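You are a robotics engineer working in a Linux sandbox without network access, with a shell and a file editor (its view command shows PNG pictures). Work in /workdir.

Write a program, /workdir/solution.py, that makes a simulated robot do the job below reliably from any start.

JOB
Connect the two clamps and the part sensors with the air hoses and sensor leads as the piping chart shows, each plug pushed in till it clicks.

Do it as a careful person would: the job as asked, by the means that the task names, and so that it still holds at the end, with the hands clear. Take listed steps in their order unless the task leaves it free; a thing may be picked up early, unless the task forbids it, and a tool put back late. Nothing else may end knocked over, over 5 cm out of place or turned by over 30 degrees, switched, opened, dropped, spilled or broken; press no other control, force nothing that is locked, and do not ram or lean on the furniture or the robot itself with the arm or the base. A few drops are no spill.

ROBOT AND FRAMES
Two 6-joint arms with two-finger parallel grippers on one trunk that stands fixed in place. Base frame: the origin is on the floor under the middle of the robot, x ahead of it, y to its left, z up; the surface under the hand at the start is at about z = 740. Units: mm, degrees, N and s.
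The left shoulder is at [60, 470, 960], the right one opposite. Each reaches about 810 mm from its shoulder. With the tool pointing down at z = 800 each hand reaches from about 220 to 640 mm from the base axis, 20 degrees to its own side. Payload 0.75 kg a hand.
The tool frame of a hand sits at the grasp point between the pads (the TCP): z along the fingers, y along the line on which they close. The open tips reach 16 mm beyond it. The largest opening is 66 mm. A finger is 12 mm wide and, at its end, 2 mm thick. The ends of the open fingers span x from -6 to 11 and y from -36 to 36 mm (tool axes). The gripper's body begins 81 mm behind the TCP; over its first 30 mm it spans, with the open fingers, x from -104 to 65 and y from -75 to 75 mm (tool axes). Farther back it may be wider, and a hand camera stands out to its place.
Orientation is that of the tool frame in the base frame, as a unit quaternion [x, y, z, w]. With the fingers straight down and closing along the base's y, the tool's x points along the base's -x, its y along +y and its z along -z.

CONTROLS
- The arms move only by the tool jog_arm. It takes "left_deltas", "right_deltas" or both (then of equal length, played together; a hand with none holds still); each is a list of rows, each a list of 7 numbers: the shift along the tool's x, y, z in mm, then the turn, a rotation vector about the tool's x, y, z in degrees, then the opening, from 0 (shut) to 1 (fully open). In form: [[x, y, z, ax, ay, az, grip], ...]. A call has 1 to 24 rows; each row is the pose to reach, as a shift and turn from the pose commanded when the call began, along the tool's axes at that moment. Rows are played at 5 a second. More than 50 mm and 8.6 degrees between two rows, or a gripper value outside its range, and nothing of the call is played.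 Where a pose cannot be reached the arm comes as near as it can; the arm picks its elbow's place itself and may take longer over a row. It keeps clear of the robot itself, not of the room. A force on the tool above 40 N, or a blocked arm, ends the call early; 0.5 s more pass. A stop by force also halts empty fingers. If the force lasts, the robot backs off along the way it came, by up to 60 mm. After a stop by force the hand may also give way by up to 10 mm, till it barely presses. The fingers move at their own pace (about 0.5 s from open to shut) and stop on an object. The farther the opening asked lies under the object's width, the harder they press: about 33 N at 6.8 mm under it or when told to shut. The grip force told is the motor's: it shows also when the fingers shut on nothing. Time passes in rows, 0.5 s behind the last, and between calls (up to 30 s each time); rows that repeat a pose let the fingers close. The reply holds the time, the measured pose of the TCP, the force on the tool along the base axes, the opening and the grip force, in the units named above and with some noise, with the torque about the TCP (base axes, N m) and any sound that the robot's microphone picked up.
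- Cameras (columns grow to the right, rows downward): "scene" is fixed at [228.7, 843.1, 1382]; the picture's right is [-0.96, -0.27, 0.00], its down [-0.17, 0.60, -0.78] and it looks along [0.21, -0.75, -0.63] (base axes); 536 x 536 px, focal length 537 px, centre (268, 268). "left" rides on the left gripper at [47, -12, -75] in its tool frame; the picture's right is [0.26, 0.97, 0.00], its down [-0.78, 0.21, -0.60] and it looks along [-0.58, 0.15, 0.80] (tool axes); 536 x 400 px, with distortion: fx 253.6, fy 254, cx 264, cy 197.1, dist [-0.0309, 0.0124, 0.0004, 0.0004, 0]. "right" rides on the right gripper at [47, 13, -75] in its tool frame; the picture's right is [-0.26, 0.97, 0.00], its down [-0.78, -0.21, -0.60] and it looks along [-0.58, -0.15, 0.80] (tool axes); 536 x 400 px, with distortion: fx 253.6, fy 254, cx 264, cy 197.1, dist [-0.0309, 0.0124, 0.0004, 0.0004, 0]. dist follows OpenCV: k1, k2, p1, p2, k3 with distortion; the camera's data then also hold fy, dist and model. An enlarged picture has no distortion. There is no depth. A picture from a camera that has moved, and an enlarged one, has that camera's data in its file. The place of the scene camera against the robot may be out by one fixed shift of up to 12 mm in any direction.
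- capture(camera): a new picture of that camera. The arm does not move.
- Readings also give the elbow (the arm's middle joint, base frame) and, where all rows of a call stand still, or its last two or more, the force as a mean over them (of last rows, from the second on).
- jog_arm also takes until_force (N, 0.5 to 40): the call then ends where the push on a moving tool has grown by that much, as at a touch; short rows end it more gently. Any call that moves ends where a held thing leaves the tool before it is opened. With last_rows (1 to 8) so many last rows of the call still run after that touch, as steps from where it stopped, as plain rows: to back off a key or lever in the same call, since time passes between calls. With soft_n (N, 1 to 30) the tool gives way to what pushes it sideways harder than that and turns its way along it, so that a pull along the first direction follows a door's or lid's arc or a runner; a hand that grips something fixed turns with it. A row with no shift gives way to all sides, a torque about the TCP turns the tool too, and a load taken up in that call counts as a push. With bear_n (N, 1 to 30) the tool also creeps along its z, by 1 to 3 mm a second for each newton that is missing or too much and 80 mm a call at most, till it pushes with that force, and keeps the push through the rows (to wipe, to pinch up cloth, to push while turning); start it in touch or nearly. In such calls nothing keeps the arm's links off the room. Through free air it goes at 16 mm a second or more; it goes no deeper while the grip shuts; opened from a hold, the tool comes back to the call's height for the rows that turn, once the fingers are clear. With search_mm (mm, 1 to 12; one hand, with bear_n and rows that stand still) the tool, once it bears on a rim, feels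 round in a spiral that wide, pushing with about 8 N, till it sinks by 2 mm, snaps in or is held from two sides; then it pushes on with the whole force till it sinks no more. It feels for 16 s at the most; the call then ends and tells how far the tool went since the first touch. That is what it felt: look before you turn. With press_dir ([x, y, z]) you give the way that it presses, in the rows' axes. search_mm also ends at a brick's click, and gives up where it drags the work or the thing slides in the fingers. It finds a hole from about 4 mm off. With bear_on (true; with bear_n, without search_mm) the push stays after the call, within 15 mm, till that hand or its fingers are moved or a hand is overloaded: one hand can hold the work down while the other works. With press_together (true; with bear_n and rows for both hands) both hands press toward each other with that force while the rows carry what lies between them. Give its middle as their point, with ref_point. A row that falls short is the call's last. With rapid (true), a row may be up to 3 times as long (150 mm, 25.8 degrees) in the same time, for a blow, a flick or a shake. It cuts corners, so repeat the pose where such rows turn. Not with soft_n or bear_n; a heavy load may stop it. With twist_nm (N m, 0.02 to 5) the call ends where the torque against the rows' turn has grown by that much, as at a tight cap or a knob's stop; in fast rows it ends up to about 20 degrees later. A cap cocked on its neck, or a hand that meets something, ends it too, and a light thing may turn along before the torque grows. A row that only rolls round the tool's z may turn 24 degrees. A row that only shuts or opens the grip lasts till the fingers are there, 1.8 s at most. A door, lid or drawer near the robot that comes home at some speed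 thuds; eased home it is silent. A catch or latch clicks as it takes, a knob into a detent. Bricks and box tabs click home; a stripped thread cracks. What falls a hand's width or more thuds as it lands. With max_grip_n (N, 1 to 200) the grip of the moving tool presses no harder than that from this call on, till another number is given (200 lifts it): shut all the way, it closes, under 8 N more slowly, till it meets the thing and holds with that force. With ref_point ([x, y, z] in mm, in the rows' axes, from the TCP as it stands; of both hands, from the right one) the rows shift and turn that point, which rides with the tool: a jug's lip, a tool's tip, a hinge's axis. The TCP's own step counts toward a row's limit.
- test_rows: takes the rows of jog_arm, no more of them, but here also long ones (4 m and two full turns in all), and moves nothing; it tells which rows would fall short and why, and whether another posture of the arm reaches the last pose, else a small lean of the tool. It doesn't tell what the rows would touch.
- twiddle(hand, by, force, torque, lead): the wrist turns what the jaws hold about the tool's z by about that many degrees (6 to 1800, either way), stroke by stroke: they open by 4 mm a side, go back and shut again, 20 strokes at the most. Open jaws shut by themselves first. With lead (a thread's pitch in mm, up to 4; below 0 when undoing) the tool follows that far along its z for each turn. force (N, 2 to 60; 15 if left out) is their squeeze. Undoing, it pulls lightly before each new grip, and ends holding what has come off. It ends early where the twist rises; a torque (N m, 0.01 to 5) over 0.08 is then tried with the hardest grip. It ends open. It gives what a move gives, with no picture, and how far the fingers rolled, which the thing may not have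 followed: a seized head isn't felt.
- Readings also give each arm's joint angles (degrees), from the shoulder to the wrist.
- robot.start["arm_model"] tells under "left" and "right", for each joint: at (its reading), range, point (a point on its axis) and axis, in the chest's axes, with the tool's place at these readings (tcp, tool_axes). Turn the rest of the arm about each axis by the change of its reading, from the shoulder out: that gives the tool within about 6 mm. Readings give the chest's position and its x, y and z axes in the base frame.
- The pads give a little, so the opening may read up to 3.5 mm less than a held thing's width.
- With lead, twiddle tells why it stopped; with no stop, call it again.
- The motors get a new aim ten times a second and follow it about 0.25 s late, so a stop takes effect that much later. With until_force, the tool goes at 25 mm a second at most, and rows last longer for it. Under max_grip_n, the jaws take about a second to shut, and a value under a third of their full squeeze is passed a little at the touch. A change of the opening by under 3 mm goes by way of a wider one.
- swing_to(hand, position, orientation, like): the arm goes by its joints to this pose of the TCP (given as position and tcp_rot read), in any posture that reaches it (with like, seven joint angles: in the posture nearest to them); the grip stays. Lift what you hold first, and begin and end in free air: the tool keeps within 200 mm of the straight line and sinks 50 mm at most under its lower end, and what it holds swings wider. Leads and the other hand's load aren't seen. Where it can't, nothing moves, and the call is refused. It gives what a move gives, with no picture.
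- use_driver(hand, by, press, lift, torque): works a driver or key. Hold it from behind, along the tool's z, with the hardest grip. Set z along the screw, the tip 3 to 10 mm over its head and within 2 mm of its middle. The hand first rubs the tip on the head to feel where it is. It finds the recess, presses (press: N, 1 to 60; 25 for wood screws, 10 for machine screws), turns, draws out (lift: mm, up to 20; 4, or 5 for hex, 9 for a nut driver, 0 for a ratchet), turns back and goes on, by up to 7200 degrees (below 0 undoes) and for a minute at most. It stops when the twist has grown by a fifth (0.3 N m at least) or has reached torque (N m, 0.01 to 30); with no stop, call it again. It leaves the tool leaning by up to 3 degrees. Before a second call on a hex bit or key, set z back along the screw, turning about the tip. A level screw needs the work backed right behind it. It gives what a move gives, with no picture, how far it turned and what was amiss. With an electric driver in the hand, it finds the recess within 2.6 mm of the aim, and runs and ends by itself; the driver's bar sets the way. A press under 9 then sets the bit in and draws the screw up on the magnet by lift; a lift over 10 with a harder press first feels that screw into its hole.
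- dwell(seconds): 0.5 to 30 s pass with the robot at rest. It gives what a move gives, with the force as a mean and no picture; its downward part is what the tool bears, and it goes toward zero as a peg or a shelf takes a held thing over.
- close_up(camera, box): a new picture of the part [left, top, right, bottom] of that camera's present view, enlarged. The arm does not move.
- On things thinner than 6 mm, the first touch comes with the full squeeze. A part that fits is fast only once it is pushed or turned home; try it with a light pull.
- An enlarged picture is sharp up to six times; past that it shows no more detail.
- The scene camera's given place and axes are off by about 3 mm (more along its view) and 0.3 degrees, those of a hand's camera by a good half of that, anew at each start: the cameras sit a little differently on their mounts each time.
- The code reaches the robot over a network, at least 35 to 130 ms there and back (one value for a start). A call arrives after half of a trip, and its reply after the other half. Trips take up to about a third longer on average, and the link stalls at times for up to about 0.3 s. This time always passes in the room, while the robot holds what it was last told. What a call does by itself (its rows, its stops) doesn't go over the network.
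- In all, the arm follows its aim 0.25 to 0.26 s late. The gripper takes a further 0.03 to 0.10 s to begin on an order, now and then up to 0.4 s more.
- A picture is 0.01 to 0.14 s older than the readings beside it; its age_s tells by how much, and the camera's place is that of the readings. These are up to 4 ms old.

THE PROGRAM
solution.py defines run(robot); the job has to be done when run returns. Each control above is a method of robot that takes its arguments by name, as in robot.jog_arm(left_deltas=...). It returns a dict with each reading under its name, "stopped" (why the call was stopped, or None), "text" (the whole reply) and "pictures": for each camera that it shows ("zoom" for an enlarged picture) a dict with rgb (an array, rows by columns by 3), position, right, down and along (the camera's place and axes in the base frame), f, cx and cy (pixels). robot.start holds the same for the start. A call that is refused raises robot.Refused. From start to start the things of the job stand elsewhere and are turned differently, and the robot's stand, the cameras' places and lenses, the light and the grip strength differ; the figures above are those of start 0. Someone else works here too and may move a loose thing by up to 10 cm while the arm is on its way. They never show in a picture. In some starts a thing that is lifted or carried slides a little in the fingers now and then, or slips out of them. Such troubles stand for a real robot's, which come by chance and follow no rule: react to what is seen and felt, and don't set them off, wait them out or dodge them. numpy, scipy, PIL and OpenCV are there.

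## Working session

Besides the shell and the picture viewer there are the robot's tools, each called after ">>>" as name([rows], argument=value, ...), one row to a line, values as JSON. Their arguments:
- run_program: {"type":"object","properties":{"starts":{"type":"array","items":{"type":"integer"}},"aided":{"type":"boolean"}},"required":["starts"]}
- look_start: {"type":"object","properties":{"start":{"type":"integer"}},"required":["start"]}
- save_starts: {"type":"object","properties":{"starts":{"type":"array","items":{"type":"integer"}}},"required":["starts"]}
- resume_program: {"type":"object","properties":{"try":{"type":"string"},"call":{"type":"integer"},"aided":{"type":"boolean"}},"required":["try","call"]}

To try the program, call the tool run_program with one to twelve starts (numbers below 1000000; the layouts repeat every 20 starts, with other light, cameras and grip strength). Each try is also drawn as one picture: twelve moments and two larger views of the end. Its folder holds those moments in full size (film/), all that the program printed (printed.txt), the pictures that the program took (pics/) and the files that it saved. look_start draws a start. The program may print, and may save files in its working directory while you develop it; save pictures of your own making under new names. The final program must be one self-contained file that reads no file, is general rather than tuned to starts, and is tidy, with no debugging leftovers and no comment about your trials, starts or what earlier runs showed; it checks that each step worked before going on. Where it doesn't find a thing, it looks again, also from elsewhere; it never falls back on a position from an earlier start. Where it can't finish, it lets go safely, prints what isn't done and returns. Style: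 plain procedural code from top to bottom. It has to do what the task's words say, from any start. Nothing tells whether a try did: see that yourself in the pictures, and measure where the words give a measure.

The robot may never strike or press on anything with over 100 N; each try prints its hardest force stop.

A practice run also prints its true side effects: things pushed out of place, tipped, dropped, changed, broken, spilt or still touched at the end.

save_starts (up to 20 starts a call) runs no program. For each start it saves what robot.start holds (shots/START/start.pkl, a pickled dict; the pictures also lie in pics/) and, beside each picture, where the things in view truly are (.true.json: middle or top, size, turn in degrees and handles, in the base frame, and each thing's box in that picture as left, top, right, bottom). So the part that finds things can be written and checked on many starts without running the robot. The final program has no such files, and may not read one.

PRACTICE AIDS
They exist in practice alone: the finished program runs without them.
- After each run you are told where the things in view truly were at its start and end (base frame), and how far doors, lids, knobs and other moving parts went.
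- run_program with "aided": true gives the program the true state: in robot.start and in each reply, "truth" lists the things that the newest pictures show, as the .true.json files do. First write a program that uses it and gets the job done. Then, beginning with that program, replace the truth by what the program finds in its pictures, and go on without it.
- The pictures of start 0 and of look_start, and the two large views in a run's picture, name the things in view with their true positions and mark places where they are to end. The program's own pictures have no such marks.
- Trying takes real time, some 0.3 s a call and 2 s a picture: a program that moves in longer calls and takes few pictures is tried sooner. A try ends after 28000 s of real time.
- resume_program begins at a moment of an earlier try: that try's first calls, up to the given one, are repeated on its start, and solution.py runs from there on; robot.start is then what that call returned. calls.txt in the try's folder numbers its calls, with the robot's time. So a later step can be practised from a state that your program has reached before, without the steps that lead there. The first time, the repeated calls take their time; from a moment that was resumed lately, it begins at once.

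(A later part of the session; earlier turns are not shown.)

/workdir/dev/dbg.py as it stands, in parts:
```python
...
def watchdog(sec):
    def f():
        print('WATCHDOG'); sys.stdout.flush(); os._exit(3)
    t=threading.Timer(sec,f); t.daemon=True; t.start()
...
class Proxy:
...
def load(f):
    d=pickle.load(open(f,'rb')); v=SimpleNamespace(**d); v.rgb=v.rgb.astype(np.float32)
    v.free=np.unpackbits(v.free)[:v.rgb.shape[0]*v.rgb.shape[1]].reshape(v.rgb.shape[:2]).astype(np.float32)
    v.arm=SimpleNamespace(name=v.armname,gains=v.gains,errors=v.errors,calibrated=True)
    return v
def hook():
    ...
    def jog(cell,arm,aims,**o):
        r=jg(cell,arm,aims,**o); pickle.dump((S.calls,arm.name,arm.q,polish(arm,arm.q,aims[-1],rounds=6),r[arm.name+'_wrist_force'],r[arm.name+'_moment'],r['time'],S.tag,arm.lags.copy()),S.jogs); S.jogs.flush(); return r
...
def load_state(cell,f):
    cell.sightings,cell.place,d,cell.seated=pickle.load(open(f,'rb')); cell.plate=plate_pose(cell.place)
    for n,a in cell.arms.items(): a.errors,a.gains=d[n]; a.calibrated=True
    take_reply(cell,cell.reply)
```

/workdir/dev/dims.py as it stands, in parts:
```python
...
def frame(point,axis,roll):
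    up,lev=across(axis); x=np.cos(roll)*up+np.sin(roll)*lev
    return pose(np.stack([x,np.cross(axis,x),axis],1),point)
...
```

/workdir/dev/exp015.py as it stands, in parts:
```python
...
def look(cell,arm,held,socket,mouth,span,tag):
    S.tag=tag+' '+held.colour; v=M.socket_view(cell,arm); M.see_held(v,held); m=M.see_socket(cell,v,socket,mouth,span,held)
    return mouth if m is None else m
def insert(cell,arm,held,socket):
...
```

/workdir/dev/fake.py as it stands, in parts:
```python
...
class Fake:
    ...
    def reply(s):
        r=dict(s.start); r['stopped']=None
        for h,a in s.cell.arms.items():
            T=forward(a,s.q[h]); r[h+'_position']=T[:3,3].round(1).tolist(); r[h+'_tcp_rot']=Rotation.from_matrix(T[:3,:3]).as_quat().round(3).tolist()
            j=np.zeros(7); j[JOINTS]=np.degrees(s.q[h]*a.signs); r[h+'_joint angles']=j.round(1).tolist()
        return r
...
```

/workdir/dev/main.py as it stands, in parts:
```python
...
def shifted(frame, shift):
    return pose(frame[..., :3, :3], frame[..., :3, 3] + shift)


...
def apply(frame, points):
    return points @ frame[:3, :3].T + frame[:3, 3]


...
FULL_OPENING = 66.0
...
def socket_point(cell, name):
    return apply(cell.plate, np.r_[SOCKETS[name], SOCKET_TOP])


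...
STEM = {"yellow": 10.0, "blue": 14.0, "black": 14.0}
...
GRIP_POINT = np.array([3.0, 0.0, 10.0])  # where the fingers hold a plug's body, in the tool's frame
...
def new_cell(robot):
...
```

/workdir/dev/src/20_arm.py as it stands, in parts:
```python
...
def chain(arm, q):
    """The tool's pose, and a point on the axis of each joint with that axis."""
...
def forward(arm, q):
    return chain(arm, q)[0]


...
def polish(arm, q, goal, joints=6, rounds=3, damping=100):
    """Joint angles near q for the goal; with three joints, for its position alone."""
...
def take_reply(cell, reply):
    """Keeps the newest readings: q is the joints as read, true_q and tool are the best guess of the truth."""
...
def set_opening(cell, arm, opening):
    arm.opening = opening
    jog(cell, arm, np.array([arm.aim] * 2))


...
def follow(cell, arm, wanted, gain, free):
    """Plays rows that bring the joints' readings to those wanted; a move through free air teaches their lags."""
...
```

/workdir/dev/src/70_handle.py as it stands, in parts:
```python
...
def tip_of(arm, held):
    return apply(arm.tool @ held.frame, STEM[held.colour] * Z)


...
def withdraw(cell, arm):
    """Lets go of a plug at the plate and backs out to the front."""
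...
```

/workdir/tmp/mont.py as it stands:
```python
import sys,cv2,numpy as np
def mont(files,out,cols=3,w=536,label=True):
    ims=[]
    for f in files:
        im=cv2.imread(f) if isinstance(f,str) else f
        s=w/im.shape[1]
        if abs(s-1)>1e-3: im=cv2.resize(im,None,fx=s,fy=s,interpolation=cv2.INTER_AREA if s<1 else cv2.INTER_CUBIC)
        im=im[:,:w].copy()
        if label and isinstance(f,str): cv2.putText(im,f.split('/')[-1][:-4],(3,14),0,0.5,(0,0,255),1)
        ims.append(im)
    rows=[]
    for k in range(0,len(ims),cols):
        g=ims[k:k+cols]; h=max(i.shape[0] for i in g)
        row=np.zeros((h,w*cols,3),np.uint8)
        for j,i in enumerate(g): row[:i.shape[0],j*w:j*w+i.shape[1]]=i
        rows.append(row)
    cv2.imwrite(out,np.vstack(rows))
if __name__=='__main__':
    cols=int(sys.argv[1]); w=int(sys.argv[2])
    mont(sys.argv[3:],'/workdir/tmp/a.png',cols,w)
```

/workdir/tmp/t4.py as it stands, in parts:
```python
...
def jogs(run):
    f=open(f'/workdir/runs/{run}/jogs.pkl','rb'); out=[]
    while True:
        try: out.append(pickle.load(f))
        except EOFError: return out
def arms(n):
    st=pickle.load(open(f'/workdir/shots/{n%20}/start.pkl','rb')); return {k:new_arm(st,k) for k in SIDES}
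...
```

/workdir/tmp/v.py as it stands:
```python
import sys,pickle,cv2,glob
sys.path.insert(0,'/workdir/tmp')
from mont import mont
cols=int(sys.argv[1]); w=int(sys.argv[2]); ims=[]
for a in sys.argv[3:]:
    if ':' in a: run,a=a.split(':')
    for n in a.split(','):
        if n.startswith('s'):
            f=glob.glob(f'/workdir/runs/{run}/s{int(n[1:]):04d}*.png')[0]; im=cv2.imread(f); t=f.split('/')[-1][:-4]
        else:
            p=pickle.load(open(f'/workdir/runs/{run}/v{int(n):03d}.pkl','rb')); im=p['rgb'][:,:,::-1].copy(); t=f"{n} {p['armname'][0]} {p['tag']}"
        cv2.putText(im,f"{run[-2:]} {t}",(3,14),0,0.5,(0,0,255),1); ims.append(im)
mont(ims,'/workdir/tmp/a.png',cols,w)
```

```bash
cd /workdir; cat > tmp/t5.py <<'E'
from t4 import *
n=int(sys.argv[1][9:]); a,b=int(sys.argv[2]),int(sys.argv[3]); A=arms(n); prev=None
np.set_printoptions(formatter={'float':lambda x:f'{x:5.2f}'})
for c,name,q,aq,F,Mo,t,tag,lags in jogs(sys.argv[1]):
    if a<=c<=b:
        tool,pts,ax=chain(A[name],q); tau=np.cross(ax,tool[:3,3]-pts)@F/1000+ax@Mo
        if prev is None: print(name,np.degrees(q)); prev=q
        print(c,'dq',np.degrees(q-prev),'lag',np.degrees(aq-q),'tau',tau,tag[:5]); prev=q
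E
cd tmp; python3 t5.py 015_start5 90 105;  python3 t5.py 015_start0 41 73; cd ..; sed -n '/c35 /,/TROUBLE/p' runs/015_start10/log.txt | grep -v drive | cut -c1-250 | tail -24
```

```text
left [-57.90 39.51 104.16 94.76 61.25 -141.43]
91 dq [ 0.00  0.00  0.00  0.00  0.00  0.00] lag [-0.41  0.68  0.00  1.02  0.86 -0.79] tau [ 0.84 -0.78  0.51 -0.30  0.66 -0.02] hover
92 dq [-0.10  0.92 -0.08  0.61  0.50 -0.61] lag [-0.32  0.42  0.08  0.86  0.36 -0.55] tau [ 0.85 -0.41  0.94 -0.48  0.63  0.02] hover
94 dq [-0.05  0.21 -0.05  0.02  0.06 -0.17] lag [-0.27  0.41  0.14  1.01  0.30 -0.61] tau [ 1.74 -1.00  0.81 -0.45  1.07  0.02] low b
95 dq [-0.01  0.16 -0.02  0.39  0.32 -0.06] lag [-0.26  0.56  0.16  0.98  0.68 -0.96] tau [ 0.86 -0.65  0.77 -0.44  0.68 -0.02] low b
96 dq [-0.10  1.09 -0.05  1.00  0.28 -1.57] lag [-0.16  0.51  0.21  0.73  0.40 -0.98] tau [ 0.87 -1.32  0.42 -0.16  0.95  0.08] low b
98 dq [-0.25  1.35 -0.51  0.44  1.06 -1.39] lag [ 0.09  1.17 -0.48  0.29  0.08 -0.43] tau [ 0.52 -2.78  0.84 -0.44  1.82  0.12] in bl
100 dq [ 0.04  0.98 -0.81  0.25  1.15 -1.09] lag [ 0.05  1.26 -0.01  0.36 -0.07 -0.72] tau [ 0.15 -4.23 -0.11 -0.05  2.19  0.06] push 
102 dq [-0.73  2.92 -0.12  4.33  5.33 -4.39] lag [-0.34  1.35  0.12  1.31 -0.84 -1.06] tau [ 1.04 -5.03  0.58 -0.54  3.15  0.20] push 
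104 dq [-0.63  3.31 -1.38  1.82  4.73 -3.08] lag [-0.29  1.49 -0.13  0.95 -0.46 -1.12] tau [ 0.72 -4.90  0.69 -0.64  3.20  0.22] push 
left [-45.89 39.55 92.37 77.39 43.28 -115.68]
41 dq [ 0.00  0.00  0.00  0.00  0.00  0.00] lag [ 0.34  0.41 -0.39  0.64 -0.18  0.04] tau [ 0.90  0.04  2.02 -0.64  1.08 -0.09] held 
43 dq [ 0.12  1.46 -0.64  1.97  0.23 -1.77] lag [ 0.25  0.33 -0.21  0.88  0.44 -0.70] tau [ 0.63 -0.07  1.52 -0.43  0.75  0.02] hover
44 dq [ 0.02  0.10 -0.03  0.17  0.06 -0.04] lag [ 0.24  0.48 -0.18  0.71  0.44 -0.69] tau [ 0.52 -0.44  0.90 -0.18  0.59  0.04] hover
46 dq [-0.01  0.37  0.00  0.22  0.02 -0.44] lag [ 0.25  0.51 -0.19  0.79  0.42 -0.82] tau [ 0.10 -0.99  0.59 -0.18  0.55  0.02] low y
47 dq [ 0.02  0.12 -0.06  0.58  0.07 -1.14] lag [ 0.22  0.62 -0.13  0.37  0.35 -0.31] tau [ 0.21 -1.58 -0.32  0.14  0.57  0.03] low y
48 dq [-0.00  0.32 -0.46 -1.82 -0.04  1.43] lag [ 0.23  0.51 -0.02  0.62  0.39 -0.10] tau [ 0.85 -1.10  0.93 -0.35  0.95 -0.08] low y
49 dq [ 0.02  0.05 -0.13 -0.15  0.06  0.15] lag [ 0.21  0.46 -0.04  0.73  0.53  0.14] tau [ 0.20 -0.63  0.28 -0.21  0.29 -0.12] low y
50 dq [-0.09  0.28  0.01  0.51  0.11 -0.29] lag [ 0.30  0.76 -0.06  0.82  0.42 -0.99] tau [-0.32 -2.31 -0.28  0.07  0.51 -0.02] low y
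52 dq [-0.02 -1.20  0.05 -1.84  0.70  2.25] lag [ 0.27 -1.16  0.59  0.67  0.08  0.15] tau [-0.99  1.95 -0.76  0.12 -1.38 -0.05] in ye
54 dq [-0.24  0.22  0.14  1.50  0.35 -1.18] lag [-0.33  0.60  0.47  1.04  0.37 -0.99] tau [ 0.15 -1.30 -0.91  0.30  0.02  0.02] hover
55 dq [-0.10  0.36  0.03  0.78  0.14 -1.42] lag [-0.30  0.63  0.45  1.10  0.23 -0.82] tau [ 0.45 -1.13 -0.81  0.28  0.14  0.01] hover
57 dq [-0.06  0.46 -0.01  0.99 -0.01 -0.92] lag [-0.30  0.54  0.46  0.76  0.24 -0.57] tau [ 0.38 -0.89 -0.91  0.35  0.06  0.06] low y
58 dq [-0.08  0.22 -0.00  0.15  0.04 -0.16] lag [-0.22  0.47  0.46  0.62  0.19 -0.40] tau [ 0.41 -1.17 -0.71  0.27  0.20  0.04] low y
59 dq [ 0.00 -0.01  0.08 -0.03 -0.04 -0.01] lag [-0.22  0.49  0.38  0.65  0.57 -0.39] tau [-0.57 -0.84 -0.76  0.33 -0.21  0.08] low y
60 dq [-0.03  0.03  0.02  0.08  0.30 -0.11] lag [-0.19  0.44  0.36  0.84  0.45 -0.73] tau [ 0.35 -0.77 -0.33  0.11  0.16 -0.00] low y
61 dq [ 0.00 -0.00  0.05  0.39 -0.01 -0.63] lag [-0.19  0.44  0.31  0.65  0.46 -0.74] tau [-0.30 -0.78 -0.90  0.25 -0.25  0.01] low y
62 dq [-0.08  0.44  0.01  0.62  0.13 -0.92] lag [-0.26  0.75  0.29  0.89  0.32 -0.84] tau [ 0.79 -2.24 -1.04  0.41  0.56  0.07] low y
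64 dq [-0.03 -1.94  0.41 -1.54  0.29  2.12] lag [-0.23 -1.11  0.25  0.23  0.33  0.42] tau [-0.80  1.69 -0.88  0.08 -1.32 -0.14] in ye
66 dq [ 0.14  0.41 -0.55 -1.14 -0.90  1.11] lag [ 0.35  0.61 -0.56  0.43  0.17  0.23] tau [ 0.58 -0.02  1.50 -0.49  0.86 -0.09] hover
67 dq [ 0.22  0.33 -0.02  0.10 -0.24  0.01] lag [ 0.32  0.67 -0.79  0.33  0.41  0.21] tau [ 0.89 -0.24  1.61 -0.54  1.08 -0.07] hover
69 dq [ 0.07  0.56 -0.48  0.54  0.10 -0.70] lag [ 0.25  0.41 -0.31  1.00  0.23 -0.65] tau [ 0.80 -0.49  1.35 -0.34  0.90  0.05] low y
70 dq [-0.02  0.04 -0.03 -1.05 -0.05  1.20] lag [ 0.27  0.37 -0.28  0.64  0.15 -0.38] tau [ 1.40  0.31  1.56 -0.45  0.98 -0.06] low y
71 dq [ 0.04  0.35 -0.07  0.98  0.02 -1.22] lag [ 0.23  0.71 -0.21  0.93  0.04 -0.76] tau [-0.48 -1.87  0.67 -0.11  0.79  0.16] low y
73 dq [ 0.01 -1.75 -0.00 -1.10  0.25  1.30] lag [ 0.23 -1.16  0.17  0.35  0.26  0.33] tau [-0.85  1.85 -0.19 -0.12 -1.06 -0.10] in ye
[c50 v18 114s]   held 0.83 [25.9 -0.4 24.1] [56.9 -0.5] w 16.5
[c50 v18 114s]   socket 0.5 (array([-1.5,  1.1, -1.7]), 'TIP', array([-0.1,  0.9, 11.3]))
[c52 v18 116s]    inch h 5.0 err [0.4, 0.4, -0.0] tilt [-1.2, -0.3] dq [0.59, 0.07, -0.06, -1.8, -1.51, 1.92] F [-4.2, 3.8, 1.5]
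[c53 v19 118s]   held 0.84 [25.7 -0.7 24.2] [56.9 -0.6] w 16.5
[c53 v19 118s]   socket 0.52 (array([-1.4,  1. , -1.4]), 'TIP', array([0.4, 0.1, 4.7]))
[c54 v19 119s]    inch h 3.0 err [0.1, -1.0, 0.6] tilt [-1.5, -0.3] dq [0.12, 0.0, -0.02, -0.43, -0.7, 0.81] F [-4.1, 4.5, 2.4]
[c55 v19 120s]    inch h 1.5 err [0.2, 0.1, 0.6] tilt [-2.0, -0.1] dq [0.24, -0.0, 0.01, -0.76, -0.48, 1.07] F [-4.2, 4.0, 1.2]
[c56 v19 121s]    inch h -4.0 err [-0.2, 0.1, 1.3] tilt [-1.6, 0.6] dq [0.32, 0.04, 1.33, 3.64, -1.79, -1.83] F [-1.3, -1.2, 4.0]
[c57 v20 122s]   held 0.66 [25.6 -0.7 24. ] [56.7 -0.4] w 16.5
[c57 v20 122s]   socket 0.61 (array([-1.5,  1.1, -1.4]), 'TIP', array([-0.2, -0. , -2.5]))
[c58 v20 124s]    inch h -10.0 err [1.0, -0.2, 4.1] tilt [-1.4, 0.7] dq [0.79, -0.15, 1.11, 3.03, -2.78, -1.28] F [-1.8, -0.6, 7.5]
[c59 v21 125s]   held 0.63 [26.  -0.4 23.1] [59.  0.] w 16.5
[c59 v21 125s]   socket 0.56 (array([-1.3,  1.2, -1.5]), 'TIP', array([-0.1, -0. , -5.7]))
[c60 v21 127s]    inch h -13.9 err [2.4, -0.4, 7.5] tilt [-2.9, 1.4] dq [0.9, -0.36, 1.43, 5.7, -2.96, -3.57] F [-1.4, 0.4, 8.6]
[c61 v22 128s]   held 0.63 [27.  -0.1 20.9] [64.8  0.5] w 16.5
[c61 v22 128s]   socket 0.56 (array([-1.1,  1.5, -1.5]), 'TIP', array([-0.3,  0. , -6.1]))
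[c62 v22 132s]    inch h -17.9 err [3.0, -0.0, 10.8] tilt [-4.2, 1.6] dq [-1.42, 1.64, 0.15, 8.58, 5.59, -11.1] F [-7.8, 4.7, 9.4]
[c63 v23 133s]   held 0.62 [28.2  0.  17.9] [71.7  0.8] w 16.5
[c63 v23 133s]   socket 0.5 (array([-1.2,  1.6, -2.1]), 'TIP', array([-0.5,  0. , -6.1]))
[c64 v23 135s]    inch h -21.3 err [3.8, 0.2, 13.9] tilt [-3.4, 0.8] dq [-1.83, 3.0, 0.11, 10.22, 9.18, -13.23] F [-7.7, 7.6, 11.0]
[c65 v24 136s]   held 0.52 [29.   0.3 14. ] [79.6  1. ] w 16.2
[c65 v24 136s]   socket 0.54 (array([-1.1,  1.8, -2.6]), 'TIP', array([-0.5,  0. , -6.2]))
[c66 v24 139s]   reply jog_arm stopped in row 3 (left hand): the force on the tool passed its limit at 47 N (the readings are from after the stop); the commanded pose is now the measured one | heard None []
[c66 v24 139s] TROUBLE Trouble('the left arm was stopped: stopped in row 3 (left hand): the force on the tool passed its limit at 47 N (the readings are from after the stop); the commanded pose is now the measured one')
```

```bash
cd /workdir; sed -n '/c150 /,$p' runs/015_start10/log.txt | grep -v 'drive\|sight' | cut -c1-150 | sed 's/array//g' | awk 'NR<8 || (NR>36 && NR<100)'
```

```text
[c150 v50 297s] before [ 1.7  1.1 -0.1]
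[c153 v51 305s]   held 0.81 [30.7 -0.4 27. ] [56.5  0. ] w 15.8
[c155 v52 316s]   held 0.8 [31.2  0.1 26.9] [56.9  0.2] w 15.8
[c155 v52 316s]   socket 0.64 (([-1.3,  0.6, -1.8]), 'TIP', ([-3.2, -3.9, 16.8]))
[c157 v52 320s]    inch h 5.0 err [0.9, -0.9, 0.4] tilt [-0.3, -0.5] dq [0.01, 0.31, -0.31, -0.78, 0.08, 0.37] F [-6.1, 8.8, 1.6]
[c158 v53 322s]   held 0.76 [30.9 -0.3 26.9] [56.9  0.2] w 15.8
[c158 v53 322s]   socket 0.69 (([-0.6,  0.7, -2.1]), 'TIP', ([ 0.3, -1.4,  6. ]))
[c183 v60 365s]    inch h -25.4 err [2.7, 0.5, 11.9] tilt [-1.7, 1.2] dq [0.89, -0.54, 2.7, 7.42, -2.22, -5.46] F [-8.4, 6.3, 12.8]
[c184 v61 366s]   held 0.62 [34.9  0.2 16.3] [73.6  0.6] w 14.5
[c184 v61 366s]   socket 0.57 (([ 0.1,  1.7, -3.2]), 'TIP', ([ -0.7,   0.2, -12.6]))
[c185 v61 369s]    inch h -29.2 err [3.9, 0.2, 15.4] tilt [-2.1, 1.2] dq [-0.09, 1.38, 0.6, 7.1, 2.78, -6.68] F [-13.6, 13.7, 14.9]
[c186 v62 370s]   held 0.58 [35.9  0.1 11. ] [81.3  1. ] w 14.5
[c186 v62 370s]   socket 0.5 (([-0.1,  1.7, -3.3]), 'TIP', ([ -1.5,   0.5, -13. ]))
[c188 v63 374s]   held 0.57 [34.2 -0.4 18.4] [68.1 -0.8] w 14.5
[c188 v63 374s]   socket 0.65 (([-0.4,  2.1, -2.7]), 'TIP', ([ -0.1,   0.2, -10.8]))
[c190 v63 377s]    inch h 5.0 err [-3.6, 1.2, -13.6] tilt [-0.8, 1.3] dq [0.01, -0.18, 0.08, -0.27, -0.28, 1.01] F [16.2, -24.5, -22.7]
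[c191 v64 378s]   held 0.57 [34.2 -1.  21. ] [64.8 -1.3] w 14.5
[c191 v64 378s]   socket 0.74 (([-0.6,  1.7, -2.7]), 'TIP', ([-1.1,  0.3, -9.7]))
[c192 v64 380s]   reply jog_arm stopped in row 1 (left hand): the force on the tool passed its limit at 40 N (the readings are from after the stop); t
[c192 v64 380s] TROUBLE Trouble('the left arm was stopped: stopped in row 1 (left hand): the force on the tool passed its limit at 40 N (the readings 
[c195 v64 388s]   reply jog_arm None | heard pop []
[c200 v66 394s] PICK black left OPEN [-177.6  120.4    6.1] axis [0.0, -1.0, -0.0] cost 1.8 left 62.0 [0.0, -0.0, 1.0]
[c202 v67 398s] near 0.7272727272727273 [-5.4 -2.1  2.8]
[c204 v67 402s] before [-0.5  0.9 -0. ]
[c207 v68 408s]   held 0.36 [32.3  0.4 25. ] [58.9 -0.5] w 14.9
[c210 v69 424s]   held 0.65 [32.3 -0.1 20.7] [58.6 -0.1] w 14.9
[c210 v69 424s]   socket 0.56 (([-1.7,  1.8, -1.7]), 'TIP', ([-3.2,  0.6, 10.5]))
[c212 v69 430s]    inch h 5.0 err [0.2, 0.6, 0.5] tilt [-0.2, 0.2] dq [0.05, 0.18, -0.03, -0.43, -0.0, 0.11] F [-4.8, 5.0, 1.9]
[c213 v70 431s]   held 0.73 [32.5 -0.5 20.1] [57.9 -0. ] w 14.9
[c213 v70 431s]   socket 0.6 (([-1.4,  1.6, -2. ]), 'TIP', ([-0.8,  0.3,  5.9]))
[c214 v70 434s]    inch h 3.0 err [-0.8, 0.6, -1.0] tilt [-0.6, 0.1] dq [0.51, 0.11, -0.01, -0.14, -1.46, 0.51] F [-4.2, 4.8, 2.7]
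[c215 v70 436s]    inch h 1.5 err [-0.4, 0.2, -1.7] tilt [-0.5, 0.4] dq [0.04, 0.34, -0.04, 0.68, -0.12, -0.26] F [-3.4, 3.9, 3.5]
[c216 v70 438s]    inch h -4.0 err [0.4, -0.6, 2.3] tilt [-0.3, 0.1] dq [0.04, 0.31, -0.02, 0.99, -0.01, -1.07] F [-3.4, 2.7, 3.1]
[c217 v71 440s]   held 0.66 [32.2 -0.  20.5] [57.9  0.1] w 14.9
[c217 v71 440s]   socket 0.7 (([-0.9,  1.9, -2.2]), 'TIP', ([ 0.4, -0.4, -1.4]))
[c219 v72 446s]   held 0.74 [32.2 -0.7 20.6] [58.  -0.1] w 14.9
[c219 v72 446s]   socket 0.18 None
[c221 v72 450s]    inch h 5.0 err [0.0, 0.7, -0.8] tilt [0.0, 0.3] dq [-0.01, 0.69, 0.03, 0.08, 0.46, -0.17] F [-0.7, 1.7, 2.5]
[c222 v73 452s]   held 0.74 [32.6 -0.5 20.3] [57.9 -0. ] w 14.9
[c222 v73 452s]   socket 0.54 (([-1.4,  1.7, -2.1]), 'TIP', ([0.1, 1.2, 3.9]))
[c223 v73 453s]    inch h 3.0 err [-0.8, 0.7, -0.2] tilt [0.1, 0.5] dq [-0.13, 0.13, 0.0, -0.04, 0.08, -0.01] F [-1.4, 2.6, 3.0]
[c224 v73 455s]    inch h 1.5 err [0.2, -1.0, 0.6] tilt [0.6, -0.4] dq [-0.0, 0.28, 0.01, 1.28, 0.09, -1.91] F [0.4, 0.6, 2.6]
[c225 v73 456s]    inch h 1.0 err [0.2, -0.2, 0.6] tilt [0.6, 0.6] dq [0.01, 0.07, 0.01, 0.08, 0.04, 0.99] F [0.1, 0.6, 0.7]
[c226 v73 458s]    inch h -4.0 err [-0.1, 0.0, 1.0] tilt [0.6, 0.5] dq [-0.05, 0.64, -0.02, 0.61, 0.25, -1.08] F [-0.2, 0.3, 3.5]
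[c227 v74 459s]   held 0.63 [32.2 -0.3 20.1] [57.8 -0. ] w 14.9
[c227 v74 459s]   socket 0.64 (([-1.3,  1.8, -2. ]), 'TIP', ([-0.2, -0. , -2.6]))
[c228 v74 462s]    inch h -14.0 err [-0.0, 0.1, 5.2] tilt [1.2, 0.5] dq [-0.15, 1.06, -0.05, 1.46, 0.76, -1.87] F [-6.5, 6.0, 9.8]
[c229 v75 463s]   held 0.57 [32.3 -0.2 20.3] [57.2  0.1] w 14.9
[c229 v75 463s]   socket 0.71 (([-1.1,  1.9, -2.3]), 'TIP', ([-0.1,  0.1, -8.6]))
[c230 v75 465s]    inch h -17.7 err [1.8, -0.1, 8.2] tilt [2.8, 0.6] dq [-0.06, 0.51, -0.01, 1.57, 0.77, -1.62] F [-7.7, 4.7, 11.3]
[c231 v76 467s]   held 0.46 [32.4  0.1 19.2] [59.3  0.9] w 14.9
[c231 v76 467s]   socket 0.73 (([-0.8,  1.9, -2.3]), 'TIP', ([ 0.3,  0.2, -9.1]))
[c232 v76 469s]    inch h -21.7 err [3.3, 0.3, 11.5] tilt [1.9, 0.4] dq [-0.05, 0.7, -0.03, 1.83, 1.26, -3.01] F [-9.9, 6.1, 16.2]
[c233 v77 470s]   held 0.6 [34.  -0.2 16.3] [67.4  0.4] w 14.9
[c233 v77 471s]   socket 0.74 (([-0.7,  1.8, -2.8]), 'TIP', ([-0.5, -0.1, -9.8]))
[c234 v77 473s]    inch h -25.3 err [3.9, 0.1, 13.8] tilt [-0.3, 0.6] dq [-1.34, 2.77, -0.13, 4.81, 6.94, -5.68] F [-11.0, 9.9, 17.5]
[c235 v78 474s]   held 0.62 [34.  -0.1 12. ] [73.9  0.3] w 14.9
[c235 v78 474s]   socket 0.76 (([-0.6,  2. , -2.7]), 'TIP', ([-0.7, -0.1, -9.9]))
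[c236 v78 477s]    inch h -29.4 err [4.6, 0.0, 17.3] tilt [0.2, 0.3] dq [-0.9, 3.55, -0.02, 6.16, 8.01, -6.9] F [-11.6, 9.2, 19.2]
[c237 v79 479s]   held 0.57 [33.8 -0.1  7. ] [82.9  1. ] w 14.9
[c237 v79 479s]   socket 0.59 (([-1. ,  1.8, -3. ]), 'TIP', ([ -0.4,  -0. , -10.1]))
[c239 v80 485s]   held 0.71 [33.6 -0.8 10.1] [76.1 -0.5] w 14.9
[c239 v80 485s]   socket 0.42 (([-1.2,  1.8, -2.5]), 'TIP', ([ 2.2, -2. , 11.4]))
[c241 v80 491s]    inch h 5.0 err [-0.4, -0.9, -0.3] tilt [0.2, -0.1] dq [-0.1, 0.52, -0.02, 0.93, 0.15, -1.16] F [1.3, -0.6, 1.9]
[c242 v81 492s]   held 0.71 [33.8 -0.8 10. ] [76.1 -0.5] w 14.9
[c242 v81 492s]   socket 0.49 (([-0.9,  1.9, -2.9]), 'TIP', ([-0.9, -1. ,  4.9]))
[c243 v81 494s]    inch h 3.0 err [-0.9, 2.0, -1.8] tilt [0.9, 0.4] dq [0.02, 0.82, 0.1, 0.51, 1.21, -0.52] F [0.3, 1.9, 2.4]
[c244 v81 496s]    inch h 1.5 err [-0.3, -1.0, 1.0] tilt [1.5, -0.2] dq [-0.03, 0.12, 0.02, 1.14, 0.28, -1.17] F [0.7, 1.1, 3.1]
[c245 v81 497s]    inch h 1.0 err [-0.0, -0.9, 0.3] tilt [2.0, -0.1] dq [0.02, 0.4, 0.01, 0.63, 0.54, -0.49] F [-1.1, 2.2, 2.1]
[c246 v81 499s]    inch h 1.0 err [-0.1, 1.0, -0.4] tilt [1.9, 0.7] dq [0.01, 0.07, -0.03, -0.42, 0.14, 0.97] F [-1.9, 2.3, 2.3]
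```

```bash
cd /workdir; grep -n 'c17[6-9] \|c18[0-3] \|c19[3-7] ' runs/015_start10/log.txt | cut -c1-170; grep -n "snap\|pop" runs/015_start10/calls.txt | head; cat >> dev/dbg.py <<'E'
def jogs(run):
    f=open(f'/workdir/runs/{run}/jogs.pkl','rb'); out=[]
    while True:
        try: out.append(pickle.load(f))
        except EOFError: return out
def resume(robot,run,call):
    import glob
    st=pickle.load(open(f'/workdir/shots/{int(run.split("start")[1])%20}/start.pkl','rb')); now=robot.start
    P=Proxy(robot); P.start=st; cell=M.new_cell(P); cell.reply={**st,**now}
    for a in cell.arms.values(): a.aim=None
    last=lambda pat:[f for f in sorted(glob.glob(f'/workdir/runs/{run}/{pat}*.pkl')) if int(f[-8:-4])<=call][-1]
    load_state(cell,last('state'))
    for c,name,q,aq,F,Mo,t,tag,lags in jogs(run):
        if c<=call: a=cell.arms[name]; a.aim=forward(a,aq); a.lags=lags; arm=a
    for a in cell.arms.values(): a.opening=0.0 if a.width<20 else FULL_OPENING
    try: held=pickle.load(open(last('held'),'rb'))
    except IndexError: held=None
    return cell,arm,held
E
cat > dev/exp016.py <<'E'
import sys; sys.path.insert(0,'/workdir/dev')
from dbg import *
from exp015 import look
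RUN,CALL,SOCKET,MODE='015_start0',51,'left PART','A'
def state(cell,arm,held,mouth,tag):
    look(cell,arm,held,SOCKET,mouth,3,tag); r=cell.reply
    print(tag,'tip',tip_of(arm,held)-mouth,'tilt',np.degrees((arm.tool@held.frame)[:2,2]),'lean',np.degrees(np.arctan2(*held.frame[[0,2],2])).round(1),'F',r[arm.name+'_wrist_force'],'t',r['time'])
def run(robot):
    watchdog(200); hook()
    cell,arm,held=resume(robot,RUN,CALL)
    mouth=look(cell,arm,held,SOCKET,socket_point(cell,SOCKET),6,'in'); state(cell,arm,held,mouth,'begin')
    for force in (8,14,20,26):
        down=(arm.tool[:3,:3].T@-Z).tolist()
        if MODE=='A': r=M.jog(cell,arm,np.array([arm.aim]*6),bear_n=force,soft_n=1,press_dir=down)
        if MODE=='B': r=M.jog(cell,arm,np.array([arm.aim]*6),bear_n=force,press_dir=down)
        if MODE=='C':
            _,pts,ax=chain(arm,arm.true_q); grip=apply(arm.tool,GRIP_POINT); sw=np.cross(ax,grip-pts)
            left=np.clip((tip_of(arm,held)-mouth)[2]+STEM[held.colour]-3,0,20)
            q=polish(arm,arm.q,shifted(forward(arm,arm.q),np.r_[(mouth-grip)[:2],-left]),rounds=6)+np.radians([.22,.22,.22,.46,.46,.46])*(sw@(-force*Z))/1000
            M.follow(cell,arm,arm.q+np.linspace(0,1,5)[1:,None]*(q-arm.q),100,False); r=cell.reply
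        print(force,'heard',r.get('heard'),r['stopped'],r[arm.name+'_wrist_force']); heard=r.get('heard')
        state(cell,arm,held,mouth,'push')
        if heard: break
E
cp dev/exp016.py solution.py
```

```text
202:[c176 v57 351s]   held 0.69 [31.1 -0.2 27. ] [56.8 -0. ] w 15.8
203:[c176 v57 351s]   socket 0.74 (array([-0.4,  0.8, -2.4]), 'TIP', array([-0.3, -0. , -2.9]))
204:[c177 v57 353s]    inch h -14.0 err [2.1, -0.4, 4.1] tilt [1.1, -0.0] dq [0.77, -0.04, 1.14, 0.81, -2.91, -0.02] F [0.1, -4.1, 5.6]
205:[c178 v58 354s]   held 0.42 [33.5  0.2 22.6] [62.9  0.8] w 14.9
206:[c178 v58 355s]   socket 0.79 (array([-0.3,  0.9, -2.1]), 'TIP', array([-2.9,  0.3, -9.8]))
207:[c179 v58 356s]    inch h -18.3 err [1.0, 0.1, 7.4] tilt [-1.1, 1.3] dq [0.08, -0.41, 3.77, 9.61, -1.99, -7.22] F [-5.2, 1.2, 10.5]
208:[c180 v59 357s]   held 0.67 [34.   0.1 21.4] [65.5  0.7] w 14.5
209:[c180 v59 357s]   socket 0.8 (array([-0.2,  1. , -2.8]), 'TIP', array([ -0.5,   0. , -10.1]))
210:[c181 v59 360s]    inch h -21.7 err [2.1, 0.3, 9.3] tilt [0.7, 1.1] dq [0.25, -0.36, 4.54, 12.26, -1.26, -10.05] F [-4.5, 3.3, 10.7]
211:[c182 v60 362s]   held 0.56 [34.4  0.2 19.4] [69.2  0.5] w 14.5
212:[c182 v60 362s]   socket 0.68 (array([ 0.2,  1.5, -3. ]), 'TIP', array([ -0.4,   0.1, -11.7]))
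213:[c183 v60 365s]    inch h -25.4 err [2.7, 0.5, 11.9] tilt [-1.7, 1.2] dq [0.89, -0.54, 2.7, 7.42, -2.22, -5.46] F [-8.4, 6.3, 12.8]
228:[c195 v64 388s]   reply jog_arm None | heard pop []
229:[c196 v64 389s]   drive left [401.0, 47.0, 1000.0] len 211 err [-2.5, 0.9, -0.3] dq [-0.34, -0.8, 1.35, 0.54, -0.94, -0.11] q [-47.0, 27.0, 66.0, -14.0, 73.0, -134.0]
230:[c197 v65 390s]   sight left rims 120 True moved [0.03, -0.05, 0.05] [0.0, 0.4, -0.3] 0.1s
```

>>> resume_program(try="runs/015_start0", call=51, aided=true)

```text
start 0: the program ran to its end; ended at 104 s after 6 calls; force stops 0; side effects: cl yellow line3 b is still touched; picture: runs/016_start0/film.png
truly, at the start (base frame, mm): blue air hose middle [259.0, 287.0, 744.0]; blue hose plug middle [262.0, 462.0, 748.0], turned -80.0 degrees; blue hose plug middle [256.0, 112.0, 748.0], turned -119.0 degrees; black air hose middle [296.0, 238.0, 744.0]; black hose plug middle [302.0, 413.0, 748.0], turned -129.0 degrees; black hose plug middle [290.0, 63.0, 748.0], turned -74.0 degrees; yellow sensor lead middle [387.0, 290.0, 744.0]; yellow sensor plug middle [372.0, 469.0, 748.0], turned -180.0 degrees; yellow sensor plug middle [407.0, 113.0, 748.0], turned -17.0 degrees; yellow sensor lead middle [403.0, 198.0, 744.0]; yellow sensor plug middle [411.0, 377.0, 748.0], turned -109.0 degrees; yellow sensor plug middle [393.0, 20.0, 748.0], turned -88.0 degrees; blue air hose middle [249.0, -128.0, 744.0]; blue hose plug middle [233.0, 46.0, 748.0], turned -75.0 degrees; blue hose plug middle [265.0, -302.0, 748.0], turned -110.0 degrees; black air hose middle [279.0, -212.0, 744.0]
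truly, at the end (base frame, mm): blue air hose middle [259.0, 287.0, 744.0]; blue hose plug middle [262.0, 462.0, 748.0], turned -80.0 degrees; blue hose plug middle [256.0, 112.0, 748.0], turned -119.0 degrees; black air hose middle [296.0, 238.0, 744.0]; black hose plug middle [302.0, 413.0, 748.0], turned -129.0 degrees; black hose plug middle [290.0, 63.0, 748.0], turned -74.0 degrees; yellow sensor lead middle [417.0, 300.0, 751.0]; yellow sensor plug middle [372.0, 470.0, 748.0], turned -74.0 degrees; yellow sensor plug middle [418.0, 125.0, 748.0], turned -90.0 degrees; yellow sensor lead middle [483.0, 251.0, 813.0]; yellow sensor plug middle [412.0, 381.0, 748.0], turned 3.0 degrees; yellow sensor plug middle [553.0, 162.0, 804.0], turned -168.0 degrees; blue air hose middle [249.0, -128.0, 744.0]; blue hose plug middle [233.0, 46.0, 748.0], turned -75.0 degrees; blue hose plug middle [265.0, -302.0, 748.0], turned -110.0 degrees; black air hose middle [279.0, -212.0, 744.0]
begin tip [-0.  -0.1 -2. ] tilt [-0.7 -0.1] lean 56.9 F [-4.9, 3.5, 4.8] t 99.7
8 heard None None [-6.4, 2.4, 7.2]
push tip [ 0.1 -0.5 -5.3] tilt [-0.5 -0.3] lean 57.4 F [-6.4, 2.4, 7.2] t 102.0
14 heard snap None [-3.1, 1.1, 11.1]
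push tip [-0.3 -0.4 -9.7] tilt [-2.5 -0.9] lean 60.2 F [-3.1, 1.1, 11.1] t 103.9
```

```bash
cd /workdir; cat > dev/exp016.py <<'E'
import sys; sys.path.insert(0,'/workdir/dev')
from dbg import *
from exp015 import look
def state(cell,arm,held,mouth,tag):
    look(cell,arm,held,SOCKET,mouth,3,tag); r=cell.reply
    print(tag,'tip',tip_of(arm,held)-mouth,'tilt',np.degrees((arm.tool@held.frame)[:2,2]),'lean',np.degrees(np.arctan2(*held.frame[[0,2],2])).round(1),'F',r[arm.name+'_wrist_force'],'t',r['time'])
def run(robot):
    global SOCKET
    watchdog(200); hook(); t=robot.start['time']
    RUN,CALL,SOCKET=('015_start5',97,'left SHUT') if t<170 else ('015_start10',176,'1')
    cell,arm,held=resume(robot,RUN,CALL)
    mouth=look(cell,arm,held,SOCKET,socket_point(cell,SOCKET),6,'in'); state(cell,arm,held,mouth,'begin')
    for force in (15,20,26):
        down=(arm.tool[:3,:3].T@-Z).tolist()
        r=M.jog(cell,arm,np.array([arm.aim]*8),bear_n=force,soft_n=1,press_dir=down)
        print(force,'heard',r.get('heard'),r['stopped'],r[arm.name+'_wrist_force']); heard=r.get('heard'); print([l for l in r['text'].split('\n') if not l.startswith(('left','right','chest','truth'))][:6])
        state(cell,arm,held,mouth,'push')
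        if heard: break
    r=take_reply(cell,cell.robot.dwell(seconds=0.5)); print('dwell',r[arm.name+'_wrist_force'],tip_of(arm,held)-mouth)
    a=arm.tool.copy(); M.set_opening(cell,arm,27); print('opened',arm.tool[:3,3]-a[:3,3],cell.reply[arm.name+'_wrist_force'])
    cell.seated[SOCKET]=held.colour; M.withdraw(cell,arm); print(open('log.txt').read().split('\n')[-2])
E
cp dev/exp016.py solution.py
```

```text
(no output)
```

>>> resume_program(try="runs/015_start5", call=97, aided=true)

```text
start 5: the program ran to its end; ended at 163 s after 10 calls; force stops 0; side effects: none; picture: runs/017_start5/film.png
truly, at the start (base frame, mm): blue air hose middle [251.0, 210.0, 744.0]; blue hose plug middle [252.0, 385.0, 748.0], turned -79.0 degrees; blue hose plug middle [250.0, 35.0, 748.0], turned -118.0 degrees; black air hose middle [301.0, 236.0, 744.0]; black hose plug middle [303.0, 411.0, 748.0], turned -128.0 degrees; black hose plug middle [299.0, 61.0, 748.0], turned -72.0 degrees; yellow sensor lead middle [353.0, 221.0, 744.0]; yellow sensor plug middle [351.0, 400.0, 748.0], turned -105.0 degrees; yellow sensor plug middle [355.0, 42.0, 748.0], turned -72.0 degrees; yellow sensor lead middle [414.0, 296.0, 744.0]; yellow sensor plug middle [421.0, 118.0, 748.0], turned -101.0 degrees; blue air hose middle [264.0, -226.0, 744.0]; blue hose plug middle [268.0, -51.0, 748.0], turned -80.0 degrees; blue hose plug middle [261.0, -401.0, 748.0], turned -119.0 degrees; black air hose middle [303.0, -222.0, 744.0]; black hose plug middle [303.0, -47.0, 748.0], turned -126.0 degrees
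truly, at the end (base frame, mm): blue air hose middle [407.0, 243.0, 846.0]; blue hose plug middle [308.0, 338.0, 759.0], turned 65.0 degrees; blue hose plug middle [472.0, 157.0, 801.0], turned 164.0 degrees; black air hose middle [301.0, 236.0, 744.0]; black hose plug middle [304.0, 411.0, 748.0], turned 113.0 degrees; black hose plug middle [299.0, 61.0, 748.0], turned 78.0 degrees; yellow sensor lead middle [353.0, 221.0, 744.0]; yellow sensor plug middle [351.0, 400.0, 748.0], turned -105.0 degrees; yellow sensor plug middle [355.0, 42.0, 748.0], turned -72.0 degrees; yellow sensor lead middle [529.0, 276.0, 828.0]; yellow sensor plug middle [452.0, 408.0, 753.0], turned 15.0 degrees; yellow sensor plug middle [553.0, 162.0, 803.0], turned -160.0 degrees; blue air hose middle [264.0, -226.0, 744.0]; blue hose plug middle [268.0, -51.0, 748.0], turned -80.0 degrees; blue hose plug middle [261.0, -401.0, 748.0], turned -119.0 degrees; black air hose middle [303.0, -222.0, 744.0]
begin tip [-1.3 -0.6 -3.1] tilt [-0.4 -0.3] lean 70.0 F [-3.0, 4.4, 3.3] t 151.3
15 heard None None [-2.4, 4.3, 11.9]
['time: 154.0']
push tip [ -0.1   0.  -12.5] tilt [-1.9 -1. ] lean 73.2 F [-2.4, 4.3, 11.9] t 154.0
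20 heard snap None [-3.9, 1.7, 18.6]
['time: 156.5', 'heard: snap']
push tip [ -0.5  -0.7 -14.3] tilt [-2.7 -1.6] lean 75.3 F [-3.9, 1.7, 18.6] t 156.5
dwell [-3.3, 3.5, 19.9] [ -0.4  -0.8 -14.3]
opened [-0.4  0.  -0.2] [1.3, 0.1, -0.9]
[c10 v4 276s]   drive left [388.0, 150.0, 843.0] len 80 err [-9.3, 3.1, -24.7] dq [-1.25, 3.93, 0.19, 0.51, 1.2, -4.41] q [-69.0, 41.0, 113.0, 92.0, 70.0, -154.0] F [2.0, -3.8, -5.3]
```

>>> resume_program(try="runs/015_start10", call=176, aided=true)

```text
start 10: the program ran to its end; ended at 225 s after 8 calls; force stops 1, the hardest at 47 N; side effects: none; picture: runs/018_start10/film.png
truly, at the start (base frame, mm): blue air hose middle [285.0, 162.0, 744.0]; blue hose plug middle [285.0, 337.0, 748.0], turned -79.0 degrees; blue hose plug middle [285.0, -13.0, 748.0], turned -118.0 degrees; black air hose middle [407.0, 251.0, 744.0]; black hose plug middle [403.0, 426.0, 748.0], turned -126.0 degrees; black hose plug middle [411.0, 76.0, 748.0], turned -70.0 degrees; yellow sensor lead middle [381.0, 173.0, 744.0]; yellow sensor plug middle [370.0, 352.0, 748.0], turned -102.0 degrees; yellow sensor plug middle [392.0, -6.0, 748.0], turned -70.0 degrees; yellow sensor lead middle [430.0, 170.0, 744.0]; yellow sensor plug middle [421.0, 349.0, 748.0], turned -103.0 degrees; yellow sensor plug middle [439.0, -9.0, 748.0], turned -70.0 degrees; blue air hose middle [303.0, -294.0, 744.0]; blue hose plug middle [308.0, -119.0, 748.0], turned -81.0 degrees; blue hose plug middle [297.0, -469.0, 748.0], turned -120.0 degrees; black air hose middle [353.0, -272.0, 744.0]
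truly, at the end (base frame, mm): blue air hose middle [523.0, 54.0, 894.0]; blue hose plug middle [522.0, 4.0, 801.0], turned 146.0 degrees; blue hose plug middle [523.0, 107.0, 801.0], turned 137.0 degrees; black air hose middle [388.0, 252.0, 744.0]; black hose plug middle [378.0, 78.0, 748.0], turned 20.0 degrees; yellow sensor lead middle [371.0, 173.0, 744.0]; yellow sensor plug middle [373.0, 352.0, 748.0], turned -123.0 degrees; yellow sensor plug middle [389.0, -3.0, 748.0], turned -149.0 degrees; yellow sensor lead middle [577.0, 248.0, 774.0]; yellow sensor plug middle [457.0, 374.0, 750.0], turned 41.0 degrees; yellow sensor plug middle [673.0, 104.0, 752.0], turned -139.0 degrees; blue air hose middle [303.0, -294.0, 744.0]; blue hose plug middle [308.0, -119.0, 748.0], turned -81.0 degrees; blue hose plug middle [297.0, -469.0, 748.0], turned -120.0 degrees; black air hose middle [353.0, -272.0, 744.0]; black hose plug middle [353.0, -97.0, 748.0], turned -126.0 degrees
begin tip [-0.5  0.1 -2.9] tilt [1.7 0.2] lean 56.9 F [2.1, -1.5, 2.6] t 217.4
15 heard snap None [-7.4, 9.9, 15.0]
['time: 220.0', 'heard: snap', 'stops so far: 1, the hardest at 47 N']
push tip [ -3.    0.8 -14.7] tilt [-4.4  1.1] lean 64.6 F [-7.4, 9.9, 15.0] t 220.0
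dwell [-8.1, 10.2, 15.0] [ -2.9   0.8 -14.7]
opened [ -3.    0.7 -16.1] [-1.4, 1.6, 3.0]
[c8 v3 489s]   drive left [431.0, 3.0, 839.0] len 86 err [-4.9, 4.1, -24.9] dq [-0.02, 1.95, 0.37, -1.08, -0.94, -0.49] q [-67.0, 49.0, 79.0, 74.0, 52.0, -114.0] F [3.8, -7.6, -3.9]
```

```bash
cd /workdir; python3 - <<'E'
import pickle,glob
for r in ['015_start5','015_start10']:
    print(r,[int(f[-7:-4]) for f in sorted(glob.glob(f'runs/{r}/v*.pkl')) if pickle.load(open(f,'rb'))['tag']=='survey'])
E
python3 tmp/v.py 3 600 015_start5:11,12,24,25,37,38 015_start10:11,12,48
```

```text
015_start5 [11, 12, 24, 25, 26, 27, 37, 38, 54, 55, 77]
015_start10 [11, 12, 25, 26, 48, 49, 65, 66]
```

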